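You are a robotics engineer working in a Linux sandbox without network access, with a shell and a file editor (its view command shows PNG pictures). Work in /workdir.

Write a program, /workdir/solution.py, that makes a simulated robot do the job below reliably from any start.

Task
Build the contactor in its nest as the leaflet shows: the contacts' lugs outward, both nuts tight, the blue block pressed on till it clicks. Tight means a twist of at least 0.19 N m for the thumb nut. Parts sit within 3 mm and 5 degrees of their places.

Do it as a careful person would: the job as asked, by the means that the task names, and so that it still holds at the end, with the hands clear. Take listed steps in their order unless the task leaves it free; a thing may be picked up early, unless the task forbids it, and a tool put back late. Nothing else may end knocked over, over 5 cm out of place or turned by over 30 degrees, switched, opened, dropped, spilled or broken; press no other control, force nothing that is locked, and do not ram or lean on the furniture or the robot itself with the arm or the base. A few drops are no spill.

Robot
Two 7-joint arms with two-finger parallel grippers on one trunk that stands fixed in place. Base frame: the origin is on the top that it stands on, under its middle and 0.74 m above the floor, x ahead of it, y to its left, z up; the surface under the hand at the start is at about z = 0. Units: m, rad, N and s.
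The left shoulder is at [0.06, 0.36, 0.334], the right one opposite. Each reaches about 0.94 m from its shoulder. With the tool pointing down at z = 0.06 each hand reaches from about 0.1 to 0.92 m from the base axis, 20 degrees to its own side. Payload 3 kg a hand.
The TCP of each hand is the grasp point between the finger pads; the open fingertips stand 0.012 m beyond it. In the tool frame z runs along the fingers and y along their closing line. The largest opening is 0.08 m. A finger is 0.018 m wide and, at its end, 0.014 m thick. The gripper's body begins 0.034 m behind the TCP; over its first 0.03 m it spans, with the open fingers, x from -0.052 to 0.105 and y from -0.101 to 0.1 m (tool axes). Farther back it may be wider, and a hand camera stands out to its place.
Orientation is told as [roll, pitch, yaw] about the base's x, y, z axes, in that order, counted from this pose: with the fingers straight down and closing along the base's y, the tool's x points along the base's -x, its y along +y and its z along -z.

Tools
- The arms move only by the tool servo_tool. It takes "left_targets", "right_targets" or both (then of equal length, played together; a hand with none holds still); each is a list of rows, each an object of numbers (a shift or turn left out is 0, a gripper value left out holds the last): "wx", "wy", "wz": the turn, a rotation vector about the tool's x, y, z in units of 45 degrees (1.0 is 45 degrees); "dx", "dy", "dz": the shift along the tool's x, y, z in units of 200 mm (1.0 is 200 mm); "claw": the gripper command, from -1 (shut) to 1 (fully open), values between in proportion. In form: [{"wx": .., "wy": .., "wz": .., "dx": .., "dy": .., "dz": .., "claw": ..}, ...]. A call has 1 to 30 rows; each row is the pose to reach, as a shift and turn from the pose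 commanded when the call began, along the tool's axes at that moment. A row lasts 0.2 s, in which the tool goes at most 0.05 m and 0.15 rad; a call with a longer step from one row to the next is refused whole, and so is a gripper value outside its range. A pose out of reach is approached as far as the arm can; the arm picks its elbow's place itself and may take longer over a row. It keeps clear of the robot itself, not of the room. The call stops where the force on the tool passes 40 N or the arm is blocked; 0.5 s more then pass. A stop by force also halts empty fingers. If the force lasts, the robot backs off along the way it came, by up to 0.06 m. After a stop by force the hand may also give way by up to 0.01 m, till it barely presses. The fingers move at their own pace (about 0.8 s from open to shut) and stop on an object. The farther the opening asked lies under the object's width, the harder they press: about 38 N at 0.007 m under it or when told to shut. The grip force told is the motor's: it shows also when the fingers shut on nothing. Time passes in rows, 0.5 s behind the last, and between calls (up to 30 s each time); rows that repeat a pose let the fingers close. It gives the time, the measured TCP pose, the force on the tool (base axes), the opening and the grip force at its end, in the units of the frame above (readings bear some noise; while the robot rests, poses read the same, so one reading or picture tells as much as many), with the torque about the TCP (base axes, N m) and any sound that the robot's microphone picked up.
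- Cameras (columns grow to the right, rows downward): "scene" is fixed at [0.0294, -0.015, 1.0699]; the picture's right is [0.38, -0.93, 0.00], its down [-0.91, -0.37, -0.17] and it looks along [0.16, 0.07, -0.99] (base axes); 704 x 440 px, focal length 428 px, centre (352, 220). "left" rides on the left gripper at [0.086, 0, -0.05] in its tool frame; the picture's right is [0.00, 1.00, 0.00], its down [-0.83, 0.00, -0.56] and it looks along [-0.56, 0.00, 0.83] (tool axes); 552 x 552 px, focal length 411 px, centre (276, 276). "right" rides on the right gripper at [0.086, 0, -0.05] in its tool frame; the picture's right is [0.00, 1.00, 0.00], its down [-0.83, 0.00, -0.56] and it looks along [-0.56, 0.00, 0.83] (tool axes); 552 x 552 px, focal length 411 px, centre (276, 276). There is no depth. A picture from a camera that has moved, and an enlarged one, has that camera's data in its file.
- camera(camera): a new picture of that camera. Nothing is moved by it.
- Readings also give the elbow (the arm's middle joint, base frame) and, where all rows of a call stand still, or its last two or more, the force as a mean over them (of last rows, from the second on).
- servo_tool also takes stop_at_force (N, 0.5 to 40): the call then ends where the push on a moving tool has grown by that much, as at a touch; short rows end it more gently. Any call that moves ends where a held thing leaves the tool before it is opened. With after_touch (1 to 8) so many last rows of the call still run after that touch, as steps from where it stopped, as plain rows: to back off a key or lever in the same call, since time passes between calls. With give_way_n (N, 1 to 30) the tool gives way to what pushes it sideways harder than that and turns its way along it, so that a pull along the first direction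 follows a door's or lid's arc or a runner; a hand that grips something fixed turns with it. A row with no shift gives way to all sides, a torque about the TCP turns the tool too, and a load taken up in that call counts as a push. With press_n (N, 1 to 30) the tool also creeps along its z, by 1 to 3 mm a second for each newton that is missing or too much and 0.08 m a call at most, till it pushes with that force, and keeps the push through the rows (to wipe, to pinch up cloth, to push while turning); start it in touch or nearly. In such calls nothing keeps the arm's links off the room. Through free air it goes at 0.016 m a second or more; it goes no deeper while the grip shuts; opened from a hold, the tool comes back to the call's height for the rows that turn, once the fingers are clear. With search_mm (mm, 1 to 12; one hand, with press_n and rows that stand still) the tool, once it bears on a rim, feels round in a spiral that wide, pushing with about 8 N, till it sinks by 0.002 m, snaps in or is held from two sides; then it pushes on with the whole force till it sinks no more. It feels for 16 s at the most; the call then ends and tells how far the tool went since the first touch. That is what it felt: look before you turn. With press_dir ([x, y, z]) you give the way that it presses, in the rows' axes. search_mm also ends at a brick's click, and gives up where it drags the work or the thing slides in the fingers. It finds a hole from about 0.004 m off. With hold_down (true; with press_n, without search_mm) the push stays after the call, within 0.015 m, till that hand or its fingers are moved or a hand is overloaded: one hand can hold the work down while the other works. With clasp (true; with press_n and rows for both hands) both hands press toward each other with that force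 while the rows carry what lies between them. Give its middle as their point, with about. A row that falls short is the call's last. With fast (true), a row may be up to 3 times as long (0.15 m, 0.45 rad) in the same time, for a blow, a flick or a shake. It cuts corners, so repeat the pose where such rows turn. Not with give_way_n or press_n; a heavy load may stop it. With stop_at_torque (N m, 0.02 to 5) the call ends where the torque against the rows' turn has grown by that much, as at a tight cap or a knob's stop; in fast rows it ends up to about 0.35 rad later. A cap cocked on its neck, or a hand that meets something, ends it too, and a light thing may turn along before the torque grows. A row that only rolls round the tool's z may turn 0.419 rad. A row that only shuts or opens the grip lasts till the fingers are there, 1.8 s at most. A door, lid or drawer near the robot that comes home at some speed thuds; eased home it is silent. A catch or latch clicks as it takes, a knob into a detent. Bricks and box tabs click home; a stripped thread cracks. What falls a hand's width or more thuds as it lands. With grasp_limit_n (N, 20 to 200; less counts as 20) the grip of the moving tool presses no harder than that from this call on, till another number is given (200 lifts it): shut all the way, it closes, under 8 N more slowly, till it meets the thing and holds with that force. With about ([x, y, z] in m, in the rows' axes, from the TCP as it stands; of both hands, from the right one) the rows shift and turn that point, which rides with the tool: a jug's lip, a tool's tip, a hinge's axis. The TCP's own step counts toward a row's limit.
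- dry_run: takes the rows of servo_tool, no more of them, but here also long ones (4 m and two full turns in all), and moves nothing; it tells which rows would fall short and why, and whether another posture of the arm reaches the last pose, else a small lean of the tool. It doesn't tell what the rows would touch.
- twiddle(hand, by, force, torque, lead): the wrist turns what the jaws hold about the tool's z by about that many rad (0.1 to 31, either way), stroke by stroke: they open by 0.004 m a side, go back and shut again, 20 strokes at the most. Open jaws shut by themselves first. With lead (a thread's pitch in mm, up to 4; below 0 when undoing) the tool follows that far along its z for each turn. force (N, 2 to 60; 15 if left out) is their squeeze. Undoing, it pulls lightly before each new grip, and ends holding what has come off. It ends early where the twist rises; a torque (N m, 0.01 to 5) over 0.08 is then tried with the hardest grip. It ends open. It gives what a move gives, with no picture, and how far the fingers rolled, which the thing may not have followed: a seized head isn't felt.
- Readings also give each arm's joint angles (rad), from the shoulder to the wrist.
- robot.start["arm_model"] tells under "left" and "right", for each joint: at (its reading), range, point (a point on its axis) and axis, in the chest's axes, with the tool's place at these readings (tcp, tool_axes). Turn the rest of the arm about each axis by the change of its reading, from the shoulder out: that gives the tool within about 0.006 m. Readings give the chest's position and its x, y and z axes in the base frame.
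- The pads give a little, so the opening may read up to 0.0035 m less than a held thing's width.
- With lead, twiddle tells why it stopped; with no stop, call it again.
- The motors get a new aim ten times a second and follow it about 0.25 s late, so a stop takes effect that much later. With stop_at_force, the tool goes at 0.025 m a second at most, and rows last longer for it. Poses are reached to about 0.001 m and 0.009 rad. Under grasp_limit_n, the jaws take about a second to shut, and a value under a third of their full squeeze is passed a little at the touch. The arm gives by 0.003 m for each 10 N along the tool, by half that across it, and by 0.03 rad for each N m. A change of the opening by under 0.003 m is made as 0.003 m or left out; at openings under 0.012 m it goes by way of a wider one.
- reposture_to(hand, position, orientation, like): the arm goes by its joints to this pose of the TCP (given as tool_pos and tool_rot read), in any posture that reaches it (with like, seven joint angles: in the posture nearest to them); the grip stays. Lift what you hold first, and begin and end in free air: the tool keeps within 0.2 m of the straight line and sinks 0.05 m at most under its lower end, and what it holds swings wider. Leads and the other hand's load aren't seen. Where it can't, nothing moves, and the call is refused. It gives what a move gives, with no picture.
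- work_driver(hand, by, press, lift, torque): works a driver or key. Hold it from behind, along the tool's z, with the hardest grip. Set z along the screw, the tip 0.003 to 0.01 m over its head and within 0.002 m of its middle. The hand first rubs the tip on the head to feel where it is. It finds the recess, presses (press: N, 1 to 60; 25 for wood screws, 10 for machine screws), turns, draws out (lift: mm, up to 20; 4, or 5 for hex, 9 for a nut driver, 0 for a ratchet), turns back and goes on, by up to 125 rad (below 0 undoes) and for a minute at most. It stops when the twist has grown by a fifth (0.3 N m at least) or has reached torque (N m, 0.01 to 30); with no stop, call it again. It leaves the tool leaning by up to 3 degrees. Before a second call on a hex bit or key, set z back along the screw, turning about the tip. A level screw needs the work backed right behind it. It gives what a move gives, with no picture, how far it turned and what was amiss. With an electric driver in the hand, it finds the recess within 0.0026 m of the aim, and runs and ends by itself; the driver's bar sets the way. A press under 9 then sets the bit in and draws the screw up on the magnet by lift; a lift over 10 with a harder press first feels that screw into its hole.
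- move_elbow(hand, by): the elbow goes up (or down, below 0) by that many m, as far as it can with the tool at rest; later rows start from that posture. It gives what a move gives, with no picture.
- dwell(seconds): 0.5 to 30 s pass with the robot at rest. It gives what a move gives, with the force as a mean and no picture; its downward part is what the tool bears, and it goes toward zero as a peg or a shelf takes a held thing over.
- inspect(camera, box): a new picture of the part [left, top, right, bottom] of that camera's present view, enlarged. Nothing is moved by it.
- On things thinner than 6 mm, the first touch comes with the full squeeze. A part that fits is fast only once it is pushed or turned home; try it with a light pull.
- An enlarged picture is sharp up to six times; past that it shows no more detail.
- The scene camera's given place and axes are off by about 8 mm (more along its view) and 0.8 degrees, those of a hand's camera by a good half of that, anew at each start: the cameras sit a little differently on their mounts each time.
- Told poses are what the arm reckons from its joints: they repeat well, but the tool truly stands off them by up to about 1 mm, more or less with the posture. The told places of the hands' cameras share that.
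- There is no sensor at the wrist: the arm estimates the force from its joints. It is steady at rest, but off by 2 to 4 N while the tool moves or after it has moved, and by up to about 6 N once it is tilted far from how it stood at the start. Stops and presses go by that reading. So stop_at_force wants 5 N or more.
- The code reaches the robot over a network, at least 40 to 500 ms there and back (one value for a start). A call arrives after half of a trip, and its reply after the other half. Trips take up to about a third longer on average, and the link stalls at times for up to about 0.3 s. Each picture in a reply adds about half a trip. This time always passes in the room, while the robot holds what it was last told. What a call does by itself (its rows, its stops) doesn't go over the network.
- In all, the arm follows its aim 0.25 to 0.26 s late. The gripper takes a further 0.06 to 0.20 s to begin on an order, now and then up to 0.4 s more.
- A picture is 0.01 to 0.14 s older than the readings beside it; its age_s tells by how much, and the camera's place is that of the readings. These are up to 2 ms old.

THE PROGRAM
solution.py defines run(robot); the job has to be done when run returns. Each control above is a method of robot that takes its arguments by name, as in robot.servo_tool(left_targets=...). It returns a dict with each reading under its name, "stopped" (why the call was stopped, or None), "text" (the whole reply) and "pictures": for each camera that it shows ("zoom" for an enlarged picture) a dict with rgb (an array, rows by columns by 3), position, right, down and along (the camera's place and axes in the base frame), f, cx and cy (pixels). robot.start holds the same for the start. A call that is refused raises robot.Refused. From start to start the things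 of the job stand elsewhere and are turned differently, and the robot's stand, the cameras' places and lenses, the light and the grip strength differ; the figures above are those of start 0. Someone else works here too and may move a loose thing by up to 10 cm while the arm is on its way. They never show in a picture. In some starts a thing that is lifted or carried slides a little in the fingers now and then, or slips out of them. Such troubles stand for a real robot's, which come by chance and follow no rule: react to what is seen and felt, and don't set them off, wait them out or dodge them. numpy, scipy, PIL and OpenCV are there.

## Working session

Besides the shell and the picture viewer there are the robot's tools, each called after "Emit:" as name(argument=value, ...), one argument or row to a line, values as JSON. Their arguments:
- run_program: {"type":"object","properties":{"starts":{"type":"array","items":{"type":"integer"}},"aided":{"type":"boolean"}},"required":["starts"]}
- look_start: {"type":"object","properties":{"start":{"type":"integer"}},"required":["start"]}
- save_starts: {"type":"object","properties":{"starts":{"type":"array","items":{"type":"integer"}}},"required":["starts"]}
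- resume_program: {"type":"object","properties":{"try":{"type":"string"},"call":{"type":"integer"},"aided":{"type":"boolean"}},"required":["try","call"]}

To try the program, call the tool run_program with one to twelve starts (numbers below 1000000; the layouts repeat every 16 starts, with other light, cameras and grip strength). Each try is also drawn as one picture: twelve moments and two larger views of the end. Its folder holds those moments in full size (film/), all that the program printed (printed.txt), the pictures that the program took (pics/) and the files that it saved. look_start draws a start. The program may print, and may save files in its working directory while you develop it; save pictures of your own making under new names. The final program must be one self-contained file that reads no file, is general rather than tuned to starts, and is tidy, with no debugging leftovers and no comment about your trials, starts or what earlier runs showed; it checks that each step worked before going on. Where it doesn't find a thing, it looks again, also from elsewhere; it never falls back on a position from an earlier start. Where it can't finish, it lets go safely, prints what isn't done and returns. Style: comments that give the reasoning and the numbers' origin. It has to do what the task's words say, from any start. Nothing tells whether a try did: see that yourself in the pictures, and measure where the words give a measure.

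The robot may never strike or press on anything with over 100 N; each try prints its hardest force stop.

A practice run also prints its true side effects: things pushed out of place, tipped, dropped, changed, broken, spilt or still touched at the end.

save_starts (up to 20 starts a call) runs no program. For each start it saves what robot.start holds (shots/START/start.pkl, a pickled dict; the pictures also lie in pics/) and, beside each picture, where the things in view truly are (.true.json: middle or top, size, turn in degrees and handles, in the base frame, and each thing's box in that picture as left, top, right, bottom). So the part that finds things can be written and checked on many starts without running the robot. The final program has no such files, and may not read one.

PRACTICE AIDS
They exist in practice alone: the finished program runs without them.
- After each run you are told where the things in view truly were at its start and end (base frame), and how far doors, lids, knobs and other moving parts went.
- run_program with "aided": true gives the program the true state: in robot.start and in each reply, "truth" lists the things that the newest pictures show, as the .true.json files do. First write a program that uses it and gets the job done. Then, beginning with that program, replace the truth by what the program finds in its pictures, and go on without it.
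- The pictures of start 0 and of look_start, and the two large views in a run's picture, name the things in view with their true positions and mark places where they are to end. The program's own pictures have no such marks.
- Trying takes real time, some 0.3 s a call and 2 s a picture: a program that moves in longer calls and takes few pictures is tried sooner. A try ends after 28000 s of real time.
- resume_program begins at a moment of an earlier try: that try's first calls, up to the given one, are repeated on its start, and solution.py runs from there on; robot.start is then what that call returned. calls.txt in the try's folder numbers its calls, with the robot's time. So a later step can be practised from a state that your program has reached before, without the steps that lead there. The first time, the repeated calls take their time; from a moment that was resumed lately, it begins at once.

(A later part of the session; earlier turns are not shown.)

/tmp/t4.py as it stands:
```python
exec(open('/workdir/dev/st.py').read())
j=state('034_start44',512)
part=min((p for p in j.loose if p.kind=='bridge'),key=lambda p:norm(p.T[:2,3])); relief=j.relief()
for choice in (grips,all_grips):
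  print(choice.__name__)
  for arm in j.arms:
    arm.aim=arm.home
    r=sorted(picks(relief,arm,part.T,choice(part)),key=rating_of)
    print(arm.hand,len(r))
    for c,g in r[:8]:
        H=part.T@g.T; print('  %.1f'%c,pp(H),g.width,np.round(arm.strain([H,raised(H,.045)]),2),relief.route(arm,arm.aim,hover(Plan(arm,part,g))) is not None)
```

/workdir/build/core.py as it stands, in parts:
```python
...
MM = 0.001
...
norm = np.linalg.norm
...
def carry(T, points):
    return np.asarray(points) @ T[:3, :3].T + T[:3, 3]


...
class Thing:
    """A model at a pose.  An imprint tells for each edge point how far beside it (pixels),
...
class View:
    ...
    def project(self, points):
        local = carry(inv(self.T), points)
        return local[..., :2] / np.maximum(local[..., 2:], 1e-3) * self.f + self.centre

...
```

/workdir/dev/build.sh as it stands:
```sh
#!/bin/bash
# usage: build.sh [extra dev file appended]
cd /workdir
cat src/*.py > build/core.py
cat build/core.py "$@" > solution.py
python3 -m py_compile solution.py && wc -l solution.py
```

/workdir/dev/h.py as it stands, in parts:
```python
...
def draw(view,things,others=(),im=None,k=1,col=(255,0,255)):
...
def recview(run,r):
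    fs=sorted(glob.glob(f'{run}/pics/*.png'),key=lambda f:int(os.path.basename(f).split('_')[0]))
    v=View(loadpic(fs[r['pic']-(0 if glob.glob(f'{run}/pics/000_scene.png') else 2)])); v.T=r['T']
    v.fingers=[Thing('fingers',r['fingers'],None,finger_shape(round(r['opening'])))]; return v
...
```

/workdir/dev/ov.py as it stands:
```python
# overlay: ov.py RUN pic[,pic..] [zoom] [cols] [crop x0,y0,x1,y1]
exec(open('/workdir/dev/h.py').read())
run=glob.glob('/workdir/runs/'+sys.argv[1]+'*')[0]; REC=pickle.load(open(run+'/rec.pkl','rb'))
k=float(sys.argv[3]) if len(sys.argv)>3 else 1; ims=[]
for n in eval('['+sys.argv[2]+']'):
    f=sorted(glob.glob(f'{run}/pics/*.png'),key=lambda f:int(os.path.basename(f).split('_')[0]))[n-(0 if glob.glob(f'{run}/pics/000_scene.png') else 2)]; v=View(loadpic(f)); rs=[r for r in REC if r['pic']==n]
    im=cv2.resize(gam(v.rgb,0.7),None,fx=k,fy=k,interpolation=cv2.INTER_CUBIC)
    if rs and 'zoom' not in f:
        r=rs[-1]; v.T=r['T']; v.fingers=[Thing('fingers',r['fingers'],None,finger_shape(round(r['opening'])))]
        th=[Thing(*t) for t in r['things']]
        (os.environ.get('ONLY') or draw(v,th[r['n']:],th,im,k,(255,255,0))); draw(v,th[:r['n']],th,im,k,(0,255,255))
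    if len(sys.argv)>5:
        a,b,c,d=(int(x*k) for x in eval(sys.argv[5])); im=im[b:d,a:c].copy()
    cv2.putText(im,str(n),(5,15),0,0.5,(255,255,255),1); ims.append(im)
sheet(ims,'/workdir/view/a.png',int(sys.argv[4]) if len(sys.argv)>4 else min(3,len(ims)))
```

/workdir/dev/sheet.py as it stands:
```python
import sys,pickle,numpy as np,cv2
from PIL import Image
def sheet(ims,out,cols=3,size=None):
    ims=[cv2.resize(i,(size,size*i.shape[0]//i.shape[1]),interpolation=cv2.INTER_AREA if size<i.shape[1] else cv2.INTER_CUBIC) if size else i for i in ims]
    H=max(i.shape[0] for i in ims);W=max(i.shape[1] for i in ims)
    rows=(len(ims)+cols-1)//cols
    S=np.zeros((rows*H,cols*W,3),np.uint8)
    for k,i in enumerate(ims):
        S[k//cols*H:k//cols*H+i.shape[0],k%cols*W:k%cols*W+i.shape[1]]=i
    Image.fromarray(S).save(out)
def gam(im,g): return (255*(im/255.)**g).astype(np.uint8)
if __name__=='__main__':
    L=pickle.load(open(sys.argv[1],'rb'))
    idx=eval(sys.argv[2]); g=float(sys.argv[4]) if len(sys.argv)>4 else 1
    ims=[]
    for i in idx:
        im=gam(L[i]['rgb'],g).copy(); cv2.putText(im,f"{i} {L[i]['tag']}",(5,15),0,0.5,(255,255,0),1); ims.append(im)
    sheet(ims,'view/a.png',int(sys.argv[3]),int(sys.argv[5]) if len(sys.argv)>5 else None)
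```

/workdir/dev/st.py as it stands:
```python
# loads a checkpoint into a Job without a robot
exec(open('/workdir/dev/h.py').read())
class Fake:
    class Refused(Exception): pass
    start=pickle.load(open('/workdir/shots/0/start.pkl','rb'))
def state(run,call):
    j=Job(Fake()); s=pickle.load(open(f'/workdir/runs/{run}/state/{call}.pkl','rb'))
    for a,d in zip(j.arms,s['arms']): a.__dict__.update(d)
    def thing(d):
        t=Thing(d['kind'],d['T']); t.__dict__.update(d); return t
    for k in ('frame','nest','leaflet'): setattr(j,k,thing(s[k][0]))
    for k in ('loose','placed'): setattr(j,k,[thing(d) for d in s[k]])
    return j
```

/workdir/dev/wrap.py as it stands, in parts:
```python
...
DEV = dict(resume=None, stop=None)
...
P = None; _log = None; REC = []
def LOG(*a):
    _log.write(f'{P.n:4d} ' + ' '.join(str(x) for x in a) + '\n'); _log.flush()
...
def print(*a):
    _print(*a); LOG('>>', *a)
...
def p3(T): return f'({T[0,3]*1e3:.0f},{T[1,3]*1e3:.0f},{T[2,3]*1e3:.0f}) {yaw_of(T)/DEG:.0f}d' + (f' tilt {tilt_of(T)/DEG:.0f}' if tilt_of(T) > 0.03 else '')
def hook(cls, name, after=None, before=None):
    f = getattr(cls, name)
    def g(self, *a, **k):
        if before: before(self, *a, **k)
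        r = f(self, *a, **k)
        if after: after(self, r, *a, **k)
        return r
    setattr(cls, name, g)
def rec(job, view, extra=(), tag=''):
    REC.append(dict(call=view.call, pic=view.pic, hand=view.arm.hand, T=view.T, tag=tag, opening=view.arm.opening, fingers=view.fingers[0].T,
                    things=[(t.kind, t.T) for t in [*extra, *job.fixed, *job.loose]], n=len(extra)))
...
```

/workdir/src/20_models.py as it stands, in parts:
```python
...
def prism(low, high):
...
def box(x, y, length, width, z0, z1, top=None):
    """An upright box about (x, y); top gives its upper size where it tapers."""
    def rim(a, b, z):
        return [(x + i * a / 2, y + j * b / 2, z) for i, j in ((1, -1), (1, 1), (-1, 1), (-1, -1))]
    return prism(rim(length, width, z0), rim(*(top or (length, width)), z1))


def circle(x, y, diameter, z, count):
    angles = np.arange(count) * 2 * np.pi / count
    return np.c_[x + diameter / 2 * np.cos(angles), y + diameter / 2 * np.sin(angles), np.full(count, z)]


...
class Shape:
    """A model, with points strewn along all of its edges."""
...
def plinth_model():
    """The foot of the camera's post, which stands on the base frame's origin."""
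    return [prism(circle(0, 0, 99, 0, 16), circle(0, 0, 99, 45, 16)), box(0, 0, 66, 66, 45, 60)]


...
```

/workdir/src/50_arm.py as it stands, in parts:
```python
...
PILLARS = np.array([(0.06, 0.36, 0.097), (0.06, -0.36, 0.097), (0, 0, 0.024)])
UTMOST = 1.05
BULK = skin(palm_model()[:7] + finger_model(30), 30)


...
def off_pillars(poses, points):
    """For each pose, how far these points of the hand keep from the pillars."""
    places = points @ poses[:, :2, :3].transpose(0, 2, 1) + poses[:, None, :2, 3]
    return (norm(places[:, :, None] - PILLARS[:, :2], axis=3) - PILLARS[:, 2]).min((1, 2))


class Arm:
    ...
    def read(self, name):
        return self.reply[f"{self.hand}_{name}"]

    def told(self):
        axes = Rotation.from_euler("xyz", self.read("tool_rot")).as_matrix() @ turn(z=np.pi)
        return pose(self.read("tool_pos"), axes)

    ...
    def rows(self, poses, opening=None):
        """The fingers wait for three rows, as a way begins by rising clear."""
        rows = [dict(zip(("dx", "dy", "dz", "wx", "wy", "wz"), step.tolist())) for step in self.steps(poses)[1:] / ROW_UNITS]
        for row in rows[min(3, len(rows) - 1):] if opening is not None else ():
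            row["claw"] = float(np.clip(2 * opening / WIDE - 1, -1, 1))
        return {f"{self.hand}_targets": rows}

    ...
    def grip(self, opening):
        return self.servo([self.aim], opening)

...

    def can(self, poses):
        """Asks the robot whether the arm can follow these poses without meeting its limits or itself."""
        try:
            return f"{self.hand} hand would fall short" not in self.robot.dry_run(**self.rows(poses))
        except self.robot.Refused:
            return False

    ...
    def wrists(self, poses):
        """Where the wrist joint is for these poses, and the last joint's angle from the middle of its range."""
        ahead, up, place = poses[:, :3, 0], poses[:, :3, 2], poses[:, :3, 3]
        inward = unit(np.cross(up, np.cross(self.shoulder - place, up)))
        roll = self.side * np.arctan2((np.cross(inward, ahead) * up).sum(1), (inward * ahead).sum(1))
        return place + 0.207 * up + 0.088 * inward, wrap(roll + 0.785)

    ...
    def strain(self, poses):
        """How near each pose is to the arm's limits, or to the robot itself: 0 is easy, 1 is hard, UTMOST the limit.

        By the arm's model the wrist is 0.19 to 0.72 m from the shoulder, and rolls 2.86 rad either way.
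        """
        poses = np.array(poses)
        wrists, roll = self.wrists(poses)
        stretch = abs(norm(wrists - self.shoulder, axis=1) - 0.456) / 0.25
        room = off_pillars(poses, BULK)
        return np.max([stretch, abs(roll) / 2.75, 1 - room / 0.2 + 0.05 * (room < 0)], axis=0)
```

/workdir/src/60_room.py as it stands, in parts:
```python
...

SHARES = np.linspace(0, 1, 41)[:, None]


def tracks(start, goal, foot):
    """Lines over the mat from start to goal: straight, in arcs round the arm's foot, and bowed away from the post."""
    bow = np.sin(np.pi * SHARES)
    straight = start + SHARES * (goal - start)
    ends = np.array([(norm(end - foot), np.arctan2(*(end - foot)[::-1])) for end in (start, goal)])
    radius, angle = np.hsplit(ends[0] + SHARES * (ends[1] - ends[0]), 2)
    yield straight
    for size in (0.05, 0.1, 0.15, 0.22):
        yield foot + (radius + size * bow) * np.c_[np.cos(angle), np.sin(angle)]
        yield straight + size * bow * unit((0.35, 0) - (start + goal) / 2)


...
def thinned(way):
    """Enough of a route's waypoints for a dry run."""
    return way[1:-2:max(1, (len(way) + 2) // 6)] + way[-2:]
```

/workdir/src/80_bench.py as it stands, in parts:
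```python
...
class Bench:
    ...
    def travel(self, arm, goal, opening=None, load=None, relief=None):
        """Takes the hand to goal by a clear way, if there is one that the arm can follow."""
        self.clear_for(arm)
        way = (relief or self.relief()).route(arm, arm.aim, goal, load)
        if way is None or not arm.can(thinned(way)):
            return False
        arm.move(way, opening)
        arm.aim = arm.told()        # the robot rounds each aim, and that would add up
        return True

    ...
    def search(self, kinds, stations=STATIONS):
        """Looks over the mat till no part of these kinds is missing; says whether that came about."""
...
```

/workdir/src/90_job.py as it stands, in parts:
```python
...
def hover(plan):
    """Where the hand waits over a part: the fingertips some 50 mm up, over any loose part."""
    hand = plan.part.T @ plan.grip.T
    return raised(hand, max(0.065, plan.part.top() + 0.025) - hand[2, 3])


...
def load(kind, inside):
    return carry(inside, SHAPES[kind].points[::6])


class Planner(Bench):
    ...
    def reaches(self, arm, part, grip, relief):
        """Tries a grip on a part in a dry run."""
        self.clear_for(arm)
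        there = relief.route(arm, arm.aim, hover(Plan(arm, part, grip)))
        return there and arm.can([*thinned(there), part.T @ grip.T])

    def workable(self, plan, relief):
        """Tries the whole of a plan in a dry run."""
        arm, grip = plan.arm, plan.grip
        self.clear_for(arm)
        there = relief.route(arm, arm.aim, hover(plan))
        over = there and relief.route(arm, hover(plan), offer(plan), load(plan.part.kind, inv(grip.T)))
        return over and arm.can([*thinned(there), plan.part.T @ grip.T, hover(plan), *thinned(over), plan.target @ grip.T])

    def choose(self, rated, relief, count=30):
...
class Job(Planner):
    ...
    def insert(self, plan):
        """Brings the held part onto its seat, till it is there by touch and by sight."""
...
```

```bash
cd /workdir && cat > /tmp/t2.py <<'EOF'
exec(open('/workdir/dev/h.py').read())
run='/workdir/runs/034_start44'; REC=pickle.load(open(run+'/rec.pkl','rb'))
ims=[]
sh=Shape([prism(circle(0, 0, 97, 0, 16), circle(0, 0, 97, 45, 16)), box(0, 0, float(sys.argv[1]), float(sys.argv[1]), 45, float(sys.argv[2]))],1)
for n in (151,153):
    r=[r for r in REC if r['pic']==n][-1]; v=recview(run,r); v.fingers=[]
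    im=draw(v,[Thing('p',np.eye(4),None,sh)],k=2,col=(255,255,0))
    for p in v.project(circle(0,0,46,float(sys.argv[2]),120)*MM): cv2.circle(im,tuple(int(2*x) for x in np.clip(p,-999,9999)),1,(255,0,0),-1)
    ims.append(im[200:1104,500:1104] if n==151 else im[200:1104,0:604])
sheet(ims,'/workdir/view/a.png',2)
EOF
python3 /tmp/t2.py 66 60
```

```text
(no output)
```

View /workdir/view/a.png

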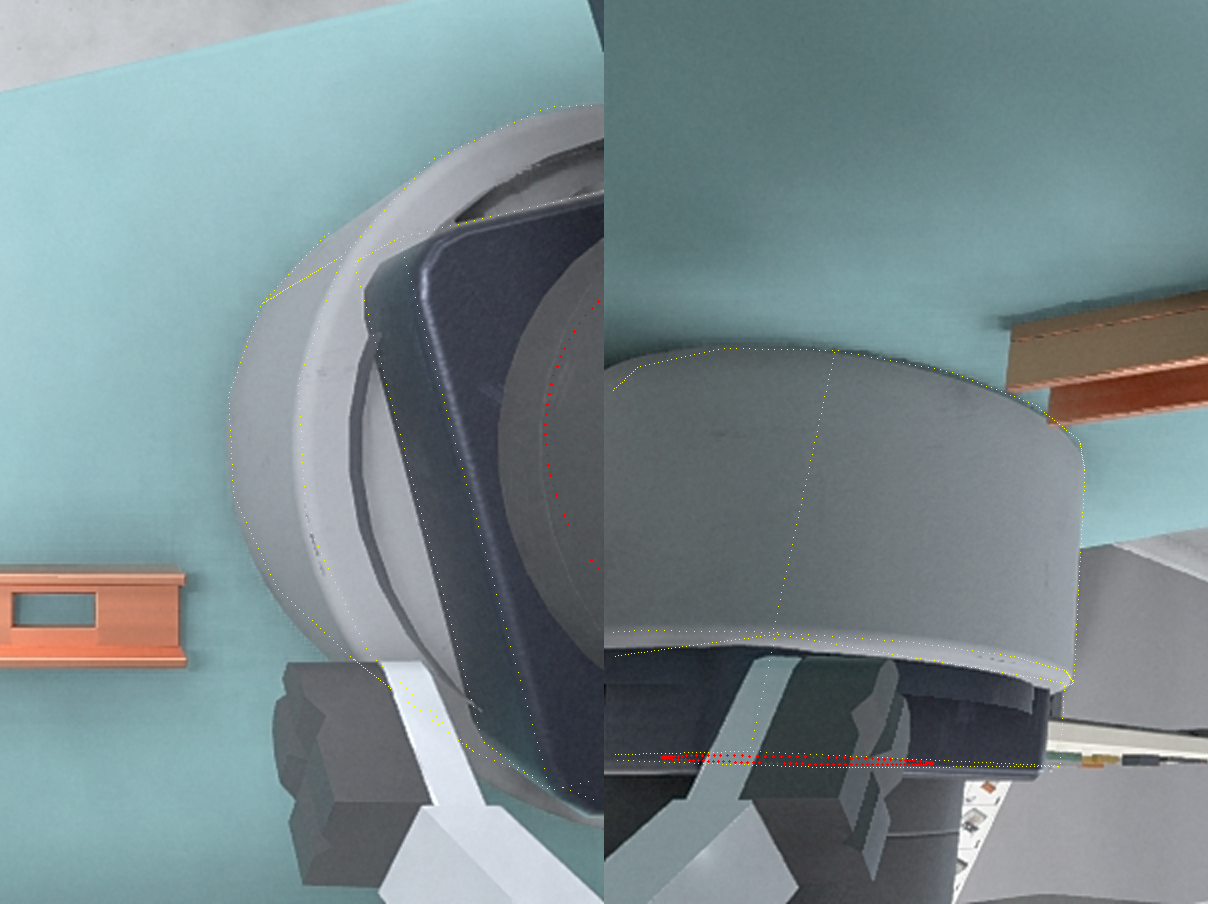

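```bash
cd /workdir && cat > /tmp/t3.py <<'EOF'
exec(open('/workdir/dev/st.py').read())
import re
out=pickle.load(open('/workdir/runs/035_start44/dry.pkl','rb'))
j=state('034_start44',512); rows=[]
for o in out:
    arm=j.arms[o['arm']=='right']; H=o['H']
    if off_pillars(H[None],BULK)[0]<0: continue
    w=arm.wrists(H[None])[0][0]; line=w[:2]+SHARES*(arm.shoulder[:2]-w[:2])
    b=o['bad'] or 'OK'; m=re.search(r'row (\d+): (.*?); short by ([\d.]+) m',b)
    other=-arm.side*0.36
    rows.append((norm(line,axis=1).min(),o['arm'],o['line'],o['side'],o['lean'],o['cant'],'w %.0f'%(1e3*norm(w[:2])),'foot %.0f'%(1e3*norm(w[:2]-(0.06,other))),'hand-post %.0f foot %.0f'%tuple(1e3*(norm(carry(H,BULK)[:,:2]-p[:2],axis=1).min()-p[2]) for p in (PILLARS[2],PILLARS[int(arm.side>0)])),(m.group(2)[-12:]+'@%d'%(int(m.group(1))-o['n'])) if m else b))
for r in sorted(rows):
    if r[1]=='left': print('%.0f'%(r[0]*1e3),*r[1:])
EOF
python3 /tmp/t3.py
```

```text
6 left 0 -1 -55 0 w 204 foot 180 hand-post 40 foot 40 he other arm@-3
9 left 0 -1 -40 0 w 151 foot 223 hand-post 12 foot 54 he other arm@-3
12 left 0 1 27 0 w 102 foot 266 hand-post 35 foot 57 he other arm@-2
12 left 0 1 0 12 w 12 foot 374 hand-post 7 foot 84 robot's body@-2
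14 left 0 -1 -55 -12 w 203 foot 201 hand-post 38 foot 46 he other arm@-2
15 left 0 1 15 0 w 56 foot 309 hand-post 23 foot 63 robot's body@-2
16 left 0 1 15 12 w 54 foot 324 hand-post 21 foot 70 robot's body@-2
17 left 0 -1 -40 -12 w 150 foot 243 hand-post 9 foot 63 he other arm@-2
18 left 0 1 27 12 w 100 foot 284 hand-post 33 foot 60 he other arm@-3
19 left 0 1 0 0 w 19 foot 362 hand-post 11 foot 78 robot's body@-2
23 left 0 -1 -55 12 w 210 foot 162 hand-post 44 foot 37 he other arm@-2
32 left 0 -1 -40 12 w 161 foot 205 hand-post 26 foot 48 he other arm@-2
33 left 0 -1 -55 -25 w 207 foot 223 hand-post 38 foot 53 robot's body@-2
37 left 0 -1 -30 12 w 126 foot 239 hand-post 15 foot 61 he other arm@-2
39 left 0 1 27 -12 w 116 foot 250 hand-post 40 foot 54 he other arm@-2
41 left 0 -1 -55 25 w 221 foot 145 hand-post 45 foot 34 he other arm@-2
42 left 0 -1 -40 -25 w 158 foot 266 hand-post 8 foot 74 robot's body@-2
43 left 0 1 0 25 w 43 foot 386 hand-post 7 foot 91 robot's body@-2
45 left 0 1 15 -12 w 78 foot 295 hand-post 28 foot 57 robot's body@-2
45 left 0 -1 -15 12 w 78 foot 295 hand-post 7 foot 86 robot's body@-2
47 left 0 1 27 25 w 113 foot 306 hand-post 34 foot 65 he other arm@-3
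48 left 0 1 15 25 w 74 foot 343 hand-post 21 foot 76 he other arm@-3
50 left 0 -1 0 12 w 51 foot 350 hand-post 3 foot 118 robot's body@-2
50 left 0 1 0 -12 w 51 foot 350 hand-post 16 foot 69 robot's body@-2
56 left 0 -1 -40 25 w 179 foot 190 hand-post 45 foot 43 he other arm@-2
65 left 0 -1 -30 25 w 150 foot 226 hand-post 35 foot 56 he other arm@-2
68 left 0 1 27 -25 w 142 foot 237 hand-post 46 foot 51 he other arm@-2
77 left 0 -1 -15 25 w 112 foot 283 hand-post 23 foot 82 OK
77 left 0 1 15 -25 w 112 foot 283 hand-post 36 foot 51 OK
81 left 90 1 27 25 w 140 foot 253 hand-post 5 foot 35 he other arm@-2
83 left 0 1 0 -25 w 87 foot 339 hand-post 23 foot 61 robot's body@-1
83 left 0 -1 0 25 w 87 foot 339 hand-post 14 foot 114 OK
84 left 0 -1 15 25 w 84 foot 389 hand-post 5 foot 130 robot's body@0
84 left 0 1 -15 -25 w 84 foot 389 hand-post 6 foot 78 he shoulder)@-2
85 left 90 1 27 12 w 110 foot 298 hand-post 4 foot 45 robot's body@0
88 left 90 1 27 0 w 93 foot 337 hand-post 6 foot 59 robot's body@0
88 left 90 -1 -30 -25 w 146 foot 254 hand-post 7 foot 36 he other arm@-2
88 left 90 1 27 -12 w 88 foot 374 hand-post 4 foot 76 robot's body@-1
92 left 90 -1 -30 -12 w 118 foot 297 hand-post 6 foot 45 OK
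94 left 90 1 27 -25 w 94 foot 407 hand-post 3 foot 89 robot's body@-1
95 left 90 -1 -30 0 w 101 foot 335 hand-post 8 foot 58 robot's body@0
96 left 90 -1 -30 12 w 96 foot 371 hand-post 6 foot 75 robot's body@0
111 left 90 -1 -40 -25 w 168 foot 260 hand-post 13 foot 37 OK
115 left 90 -1 -40 -12 w 145 foot 297 hand-post 13 foot 45 OK
118 left 90 -1 -40 0 w 130 foot 330 hand-post 14 foot 56 robot's body@0
120 left 90 -1 -40 12 w 123 foot 361 hand-post 12 foot 70 robot's body@0
141 left 90 -1 -55 -25 w 199 foot 279 hand-post 23 foot 35 OK
144 left 90 -1 -55 -12 w 183 foot 305 hand-post 22 foot 45 OK
148 left 90 -1 -55 0 w 172 foot 328 hand-post 23 foot 54 OK
151 left 90 -1 -55 12 w 165 foot 351 hand-post 22 foot 64 robot's body@0
```

```bash
cd /workdir && python3 - <<'EOF'
import sys; sys.path.insert(0,'/workdir/dev'); from ed import *
sub('''    return [prism(circle(0, 0, 99, 0, 16), circle(0, 0, 99, 45, 16)), box(0, 0, 66, 66, 45, 60)]''',
    '''    return [prism(circle(0, 0, 97, 0, 16), circle(0, 0, 97, 45, 16)), box(0, 0, 64, 64, 45, 61)]''')
sub('''        room = off_pillars(poses, BULK)
''','''        # In dry runs the forearm passes the post at 75 mm from its axis, and no nearer.
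        forearms = wrists[:, :2] + SHARES[::2, None] * (self.shoulder - wrists)[:, :2]
        room = np.minimum(off_pillars(poses, BULK), norm(forearms, axis=2).min(0) - 0.075)
''')
sub('''SHARES = np.linspace(0, 1, 41)[:, None]


def tracks''','''def tracks''')
sub('''UTMOST = 1.05
''','''UTMOST = 1.05
SHARES = np.linspace(0, 1, 41)[:, None]
''')
sub('''    def can(self, poses):''','''    def can(self, poses, opening=None):''')
sub('''self.robot.dry_run(**self.rows(poses))''','''self.robot.dry_run(**self.rows(poses, opening))''')
sub('''        if way is None or not arm.can(thinned(way)):
            return False''','''        if way is None or not arm.can(thinned(way), opening):
            return False''')
sub('''arm.can([*thinned(there), part.T @ grip.T])''','''arm.can([*thinned(there), part.T @ grip.T], grip.opening)''')
sub('''        return over and arm.can([*thinned(there), plan.part.T @ grip.T, hover(plan), *thinned(over), plan.target @ grip.T])
''','''        return over and arm.can([*thinned(there), plan.part.T @ grip.T, hover(plan), *thinned(over), plan.target @ grip.T],
                                grip.opening)
''')
EOF
python3 /tmp/t4.py
```

```text
grips
left 0
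right 0
all_grips
left 0
right 7
  19.0 (8.3,-93.0,14.5) yaw -103.3 tilt 0.0 15.800000000000006 [0.96 1.04] True
  20.2 (8.2,-93.6,14.5) yaw -83.3 tilt 0.0 0.0 [0.96 1.04] True
  20.3 (12.6,-71.9,17.2) yaw 96.7 tilt 48.0 0.0 [0.93 1.  ] False
  21.2 (8.2,-93.6,14.5) yaw -123.3 tilt 0.0 0.0 [0.96 1.04] True
  21.2 (8.2,-93.6,14.5) yaw 56.7 tilt 0.0 0.0 [0.96 1.04] True
  21.6 (12.2,-77.4,17.2) yaw 96.7 tilt 48.0 0.0 [0.94 1.02] False
  23.0 (11.4,-82.9,17.2) yaw 96.7 tilt 48.0 0.0 [0.96 1.04] False
```

```bash
cd /workdir && cat > dev/opt_res.py <<'EOF'

DEV['resume']='/workdir/runs/034_start44/state/512.pkl'
DEV['stop']=lambda j: sum(p.kind=='bridge' for p in j.placed)==3
EOF
dev/build.sh dev/wrap.py dev/opt_res.py
```

```text
2396 solution.py
```

Emit:
resume_program(
  try="034_start44",
  call=512,
)

```text
start 44: the program ran to its end; ended at 755 s after 50 calls; force stops 1, the hardest at 40 N; side effects: none; picture: runs/036_start44/film.png
truly, at the start (base frame, m): magnet coil middle [0.227, 0.343, 0.014], turned -10.0 degrees; return spring middle [0.387, 0.367, 0.007], turned 37.0 degrees; contact carrier middle [0.26, 0.523, 0.02], turned -18.0 degrees; contact bridge middle [0.213, 0.064, 0.006], turned 38.0 degrees; contact bridge middle [0.374, 0.295, 0.006], turned -130.0 degrees; contact bridge middle [0.01, -0.087, 0.006], turned 167.0 degrees; terminal rail middle [0.282, 0.376, 0.011], turned -88.0 degrees; fixed contact middle [0.46, 0.02, 0.01], turned -51.0 degrees; fixed contact middle [0.177, 0.175, 0.01], turned -124.0 degrees; fixed contact middle [0.318, -0.104, 0.01], turned 69.0 degrees; terminal rail middle [0.382, 0.508, 0.011], turned 120.0 degrees; fixed contact middle [0.354, -0.16, 0.01], turned -83.0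 degrees; fixed contact middle [0.138, -0.114, 0.01], turned -101.0 degrees; fixed contact middle [0.415, -0.076, 0.01], turned 153.0 degrees; arc chute middle [0.461, 0.279, 0.02], turned 92.0 degrees; thumb nut middle [0.116, -0.009, 0.007], turned -88.0 degrees
truly, at the end (base frame, m): magnet coil middle [0.299, 0.151, 0.026], turned -90.0 degrees; return spring middle [0.3, 0.15, 0.047], turned 27.0 degrees; contact carrier middle [0.299, 0.15, 0.074], turned -90.0 degrees; contact bridge middle [0.3, 0.15, 0.089], turned 90.0 degrees; contact bridge middle [0.299, 0.12, 0.089], turned 90.0 degrees; contact bridge middle [0.299, 0.179, 0.089], turned -90.0 degrees; terminal rail middle [0.27, 0.15, 0.077], turned -90.0 degrees; fixed contact middle [0.269, 0.12, 0.086], turned -90.0 degrees; fixed contact middle [0.268, 0.179, 0.086], turned -90.0 degrees; fixed contact middle [0.332, 0.121, 0.086], turned 90.0 degrees; terminal rail middle [0.33, 0.151, 0.077], turned 90.0 degrees; fixed contact middle [0.268, 0.149, 0.086], turned -89.0 degrees; fixed contact middle [0.332, 0.181, 0.086], turned 91.0 degrees; fixed contact middle [0.332, 0.151, 0.086], turned 91.0 degrees; arc chute middle [0.419, -0.28, 0.02], turned 90.0 degrees; thumb nut middle [0.116, -0.009, 0.007], turned -88.0 degrees
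```

```bash
cd /workdir && cut -c1-180 runs/036_start44/dev.log | head -60
```

```text
   0 checkpoint cpu 0
   2 PICK bridge right (10,-88,0) 167d w 0.0 hand (8,-94,15) -83d -> MAT (200,-100,0) -60d drop None rest 0 0
   8    [servo_tool stopped: stopped in row 4 (right hand): the force on the tool passed its limit at 40 N (the readings are from after the stop); the commanded pose is now the mea
  16    held 0.0 -0.0 0.0 0.0 0.0 -0.0 sup 0.18 open 15.2 pic 4
  17    [reach] ar as the arm can: row 2 (row 2: joint 3, 7 at its end (1 is at the shoulder); short by 0.006 m and 0.0 rad)
  17    short 0.7 -0.5 19.1 0.0 -0.0 -0.0 at (205,-96,38) 50d [-1.536, -0.218, 2.861, 2.896, 0.984, 0.072, -3.663]
  20    gone bridge (200,-100,0) -60d pic 5
  20    new bridge (202,-102,0) 140d rest 0 pic 5
  20 checkpoint cpu 3
  26 PICK bridge right (202,-102,0) 140d w 45.8 hand (202,-102,17) -40d -> (30,-0,83) 0d drop 0.0025 rest 0 0
  34    took -0.7 0.1 0.3 -0.7 0.2 -0.0 z 0.3 sup 0.84 open 45.2 pic 7
  39    held -0.9 0.1 0.1 -0.7 0.0 -0.1 sup 0.88 open 45.2 pic 8
  39       off 1.4 -0.5 28.8 0.5 -0.2 0.3 frame sup 0.86 F [-0.6, -0.7, -1.7]
  41    held -0.9 0.1 0.2 -0.7 -0.1 -0.1 sup 0.83 open 45.2 pic 9
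  41       off 0.2 0.3 18.4 -0.0 -0.3 -0.2 frame sup 0.86 F [-0.5, 0.9, -1.0]
  43    held -0.8 0.1 0.2 -0.7 -0.1 -0.1 sup 0.87 open 45.2 pic 10
  43       off 0.2 0.1 14.8 -0.2 0.3 -0.3 frame sup 0.87 F [-0.6, 0.8, -1.0]
  45    held -0.8 0.1 0.2 -0.8 -0.2 -0.1 sup 0.84 open 45.2 pic 11
  45       off 0.6 0.5 6.6 -0.0 -0.1 0.4 frame sup 0.87 F [-1.3, 1.2, -1.9]
  47    held -0.9 0.1 0.2 -0.8 -0.2 -0.1 sup 0.80 open 45.2 pic 12
  47       off 0.8 0.3 1.9 0.0 -0.1 0.3 frame sup 0.87 F [-0.7, 0.7, -0.6]
  47    left 1.9
  50    SITS bridge -0.6 0.9 -0.1 -0.3 -0.3 -0.1 sup 0.92 0.43 0.41 0.34 0.46 pic 13
  50 checkpoint cpu 6
  50 END real 87 cpu 6
```

```bash
cd /workdir && tail -52 runs/036_start44/calls.txt | head -24; cat runs/036_start44/printed.txt; ls runs/036_start44 runs/036_start44/pics | head -30; python3 dev/ov.py 036_start44 2,3,4,5 1 4
```

```text
511 681.5 s servo_tool
512 681.6 s camera
513 682.5 s dry_run
514 683.7 s dry_run
515 684.0 s dry_run
516 688.9 s servo_tool
517 689.0 s camera
518 689.4 s dry_run
519 690.5 s servo_tool
520 692.6 s servo_tool
521 692.7 s dry_run
522 693.8 s servo_tool
523 694.8 s servo_tool
524 695.0 s dry_run
525 696.4 s servo_tool
526 696.7 s dry_run
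527 703.4 s servo_tool
528 703.5 s camera
529 704.8 s servo_tool
530 705.8 s servo_tool
531 707.1 s servo_tool
532 707.2 s camera
533 707.6 s dry_run
534 714.4 s servo_tool
runs/036_start44:
calls.txt
dev.log
film
film.png
pics
printed.txt
rec.pkl
solution.py
state

runs/036_start44/pics:
561_right.json
561_right.png
566_right.json
566_right.png
577_right.json
577_right.png
581_right.json
581_right.png
592_right.json
592_right.png
596_right.json
596_right.png
601_right.json
601_right.png
603_right.json
603_right.png
605_right.json
605_right.png
```

View /workdir/runs/036_start44/film.png

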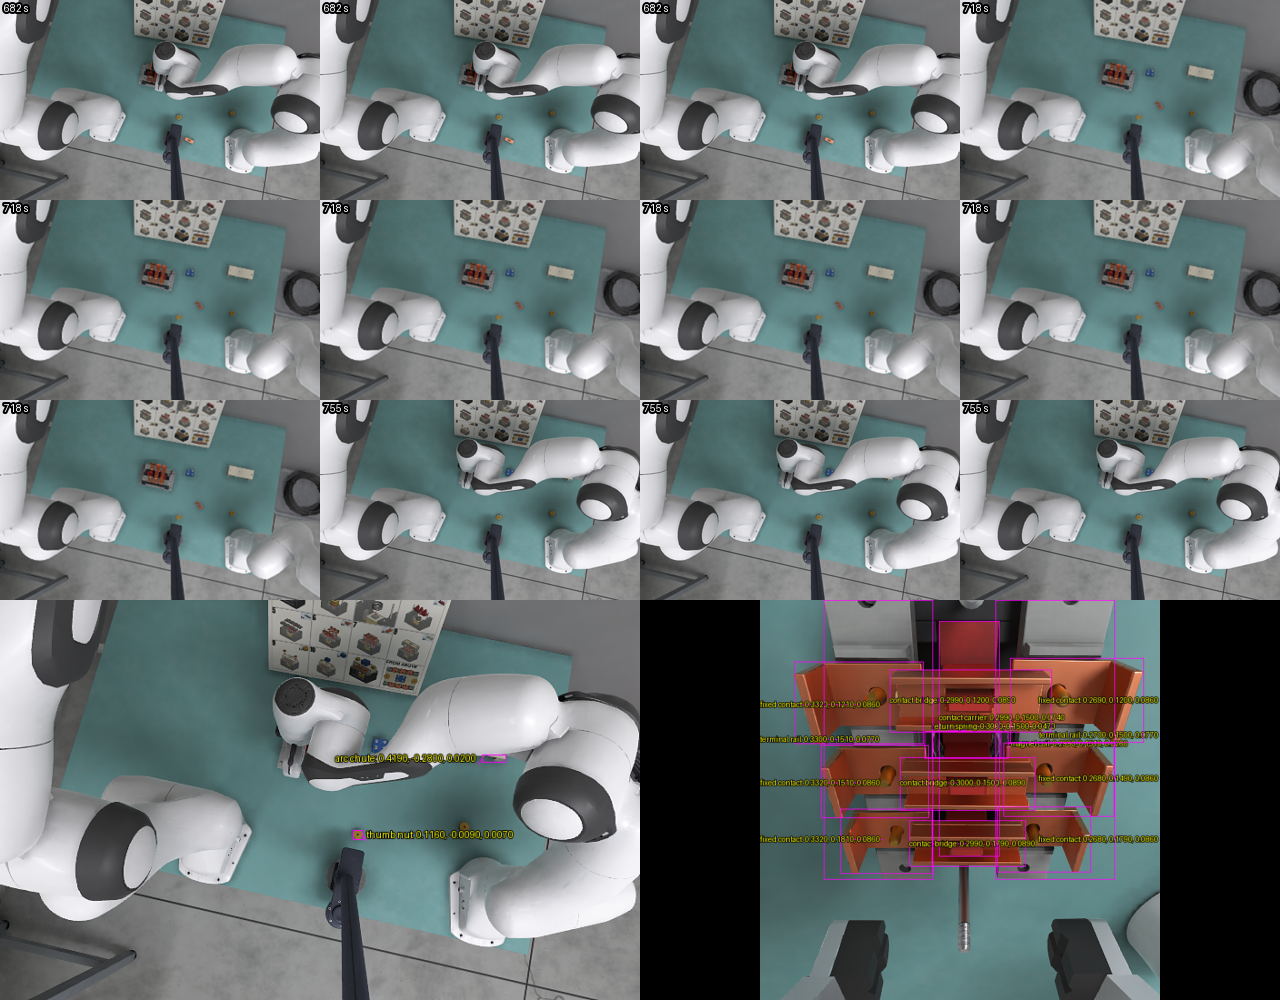

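```bash
cd /workdir && cat > dev/opt_res.py <<'EOF'

DEV['resume']='/workdir/runs/034_start44/state/512.pkl'
DEV['stop']=lambda j: P.n>5
def _txt(a, r, poses, *k, **kw):
    LOG('  servo', len(poses), kw, p3(a.told()), 'want', p3(poses[-1]), 'F', a.read('wrist_force'), 'T', a.read('ft_torque'), 'q', a.read('joint angles'), 'el', a.read('elbow'))
    if r: LOG(a.reply['text'][:900])
hook(Arm, 'servo', _txt)
EOF
dev/build.sh dev/wrap.py dev/opt_res.py
```

```text
2400 solution.py
```

Emit:
resume_program(
  try="034_start44",
  call=512,
)

```text
start 44: the program ran to its end; ended at 707 s after 20 calls; force stops 0; side effects: none; picture: runs/037_start44/film.png
truly, at the start (base frame, m): magnet coil middle [0.227, 0.343, 0.014], turned -10.0 degrees; return spring middle [0.387, 0.367, 0.007], turned 37.0 degrees; contact carrier middle [0.26, 0.523, 0.02], turned -18.0 degrees; contact bridge middle [0.213, 0.064, 0.006], turned 38.0 degrees; contact bridge middle [0.374, 0.295, 0.006], turned -130.0 degrees; contact bridge middle [0.01, -0.087, 0.006], turned 167.0 degrees; terminal rail middle [0.282, 0.376, 0.011], turned -88.0 degrees; fixed contact middle [0.46, 0.02, 0.01], turned -51.0 degrees; fixed contact middle [0.177, 0.175, 0.01], turned -124.0 degrees; fixed contact middle [0.318, -0.104, 0.01], turned 69.0 degrees; terminal rail middle [0.382, 0.508, 0.011], turned 120.0 degrees; fixed contact middle [0.354, -0.16, 0.01], turned -83.0 degrees; fixed contact middle [0.138, -0.114, 0.01], turned -101.0 degrees; fixed contact middle [0.415, -0.076, 0.01], turned 153.0 degrees; arc chute middle [0.461, 0.279, 0.02], turned 92.0 degrees; thumb nut middle [0.116, -0.009, 0.007], turned -88.0 degrees
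truly, at the end (base frame, m): contact carrier middle [0.299, 0.15, 0.074], turned -90.0 degrees; contact bridge middle [0.3, 0.15, 0.089], turned 90.0 degrees; contact bridge middle [0.299, 0.12, 0.088], turned 90.0 degrees; contact bridge middle [0.202, -0.099, 0.006], turned -39.0 degrees; terminal rail middle [0.27, 0.15, 0.077], turned -90.0 degrees; fixed contact middle [0.269, 0.12, 0.086], turned -90.0 degrees; fixed contact middle [0.268, 0.179, 0.086], turned -90.0 degrees; fixed contact middle [0.332, 0.121, 0.086], turned 90.0 degrees; terminal rail middle [0.33, 0.151, 0.077], turned 90.0 degrees; fixed contact middle [0.268, 0.149, 0.086], turned -89.0 degrees; fixed contact middle [0.332, 0.181, 0.086], turned 91.0 degrees; fixed contact middle [0.332, 0.151, 0.086], turned 91.0 degrees; arc chute middle [0.419, -0.28, 0.02], turned 90.0 degrees; thumb nut middle [0.116, -0.009, 0.007], turned -88.0 degrees; thumb nut middle [0.197, -0.278, 0.007], turned -71.0 degrees; auxiliary block middle [0.362, -0.018, 0.013], turned -84.0 degrees
```

```bash
cd /workdir && cut -c1-330 runs/037_start44/dev.log | head -40; python3 -c "
import pickle,numpy as np
s=pickle.load(open('shots/0/start.pkl','rb')); print(np.array(s['arm_model']['right']['range']), s['arm_model']['right']['at'])"
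```

```text
   0 checkpoint cpu 1
   2 PICK bridge right (10,-88,0) 167d w 0.0 hand (8,-94,15) -83d -> MAT (200,-100,0) -60d drop None rest 0 0
   4   servo 21 {} (8,-93,66) -84d want (8,-94,65) -83d F [-0.1, -0.1, -0.5] T [0.17, -0.02, -0.01] q [0.433, -0.497, 1.759, 2.955, 1.417, 0.494, -0.862] el [-0.1228, -0.3549, 0.604]
   7   servo 2 {} (9,-92,27) -83d want (9,-92,27) -83d F [0.3, 0.0, 0.0] T [0.02, 0.13, 0.04] q [0.168, -0.627, 2.07, 2.871, 1.679, 0.545, -1.058] el [-0.1668, -0.3251, 0.5671]
   8    [servo_tool stopped: stopped in row 4 (right hand): the force on the tool changed by as much as was asked; the ]
   8   servo 4 {'stop_at_force': 6} (10,-92,12) -83d want (9,-92,13) -83d F [0.3, 0.7, -0.3] T [0.0, 0.07, 0.09] q [0.115, -0.688, 2.142, 2.841, 1.758, 0.574, -1.105] el [-0.1812, -0.3179, 0.5501]
   8 time: 692.4
left_tool_pos: [0.3999, 0.38, 0.6796]
left_tool_rot: [0.002, 0.004, 0.002]
left_wrist_force: [1.4, 1.7, 0.3]
left_ft_torque: [-0.09, 0.16, -0.05]
left_opening: 0.0129
left_grasp_force: 0.1
left_joint angles: [-0.003, -0.452, -0.033, 1.6, -0.017, 1.995, -0.038]
left_elbow: [-0.0041, 0.362, 0.6541]
right_tool_pos: [0.0095, -0.0922, 0.0123]
right_tool_rot: [0.0, -0.002, 1.693]
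right_wrist_force: [0.3, 0.7, -0.3]
right_ft_torque: [0.0, 0.07, 0.09]
right_opening: 0.0334
right_grasp_force: 0.0
right_joint angles: [0.115, -0.688, 2.142, 2.841, 1.758, 0.574, -1.105]
right_elbow: [-0.1812, -0.3179, 0.5501]
right joints allow a turn about the tool's z of: [0.698, -0.524]
chest position: [-0.0001, 0.0, 0.3342]
chest axes: [[1.0, 0.0, 0.0], [0.0, 1.0, 0.0], [0.0, 0.0, 1.0]]
stopped in row 4 (right hand): the force on the tool changed by as much as was asked; the commanded pose now lies o
  10   servo 2 {} (10,-92,14) -83d want (10,-92,14) -83d F [0.2, 0.4, -1.4] T [0.05, 0.05, 0.03] q [0.12, -0.681, 2.133, 2.845, 1.749, 0.571, -1.1] el [-0.18, -0.319, 0.552]
  11   servo 1 {} (10,-92,14) -83d want (10,-92,14) -83d F [0.2, 0.5, -1.3] T [0.05, 0.04, 0.04] q [0.12, -0.681, 2.133, 2.845, 1.749, 0.571, -1.101] el [-0.18, -0.319, 0.552]
  13   servo 4 {} (9,-92,54) -83d want (10,-92,54) -83d F [0.8, -0.9, -1.5] T [0.12, 0.13, -0.08] q [0.323, -0.513, 1.874, 2.929, 1.491, 0.489, -0.932] el [-0.133, -0.342, 0.5971]
  15   servo 24 {} (204,-96,40) 50d want (205,-97,40) 50d F [0.0, 0.5, -0.9] T [-0.01, 0.07, 0.08] q [-1.485, -0.211, 2.812, 2.901, 0.974, 0.084, -3.651] el [0.074, -0.2161, 0.6269]
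  16    held 0.0 -0.0 0.0 0.0 0.0 -0.0 sup 0.14 open 15.2 pic 4
  17    [reach] ar as the arm can: row 2 (row 2: joint 3, 7 at its end (1 is at the shoulder); short by 0.005 m and 0.0 rad)
  17    short 0.1 0.4 19.1 -0.3 0.4 -0.1 at (204,-96,38) 50d [-1.525, -0.218, 2.854, 2.896, 0.988, 0.077, -3.663]
  17   servo 6 {'stop_at_force': 6} (204,-96,38) 50d want (204,-96,19) 50d F [0.4, 0.8, -1.4] T [-0.02, 0.15, 0.11] q [-1.525, -0.218, 2.854, 2.896, 0.988, 0.077, -3.663] el [0.077, -0.2129, 0.6249]
  17 time: 704.6
left_tool_pos: [0.3999, 0.3799, 0.6796]
left_tool_rot: [0.002, 0.002, 0.002]
left_wrist_force: [0.9, 0.9, 0.4]
left_ft_torque: [-0.05, 0.03, -0.21]
[[-2.86234  2.86234]
 [-1.72788  1.72788]
 [-2.86234  2.86234]
 [ 0.10472  3.03687]
 [-2.86234  2.86234]
 [-0.57596  3.12414]
 [-3.64774  2.07694]] [0.0918, -0.07714, 0.29147, 2.31012, 0.02775, 0.90565, 0.3653]
```

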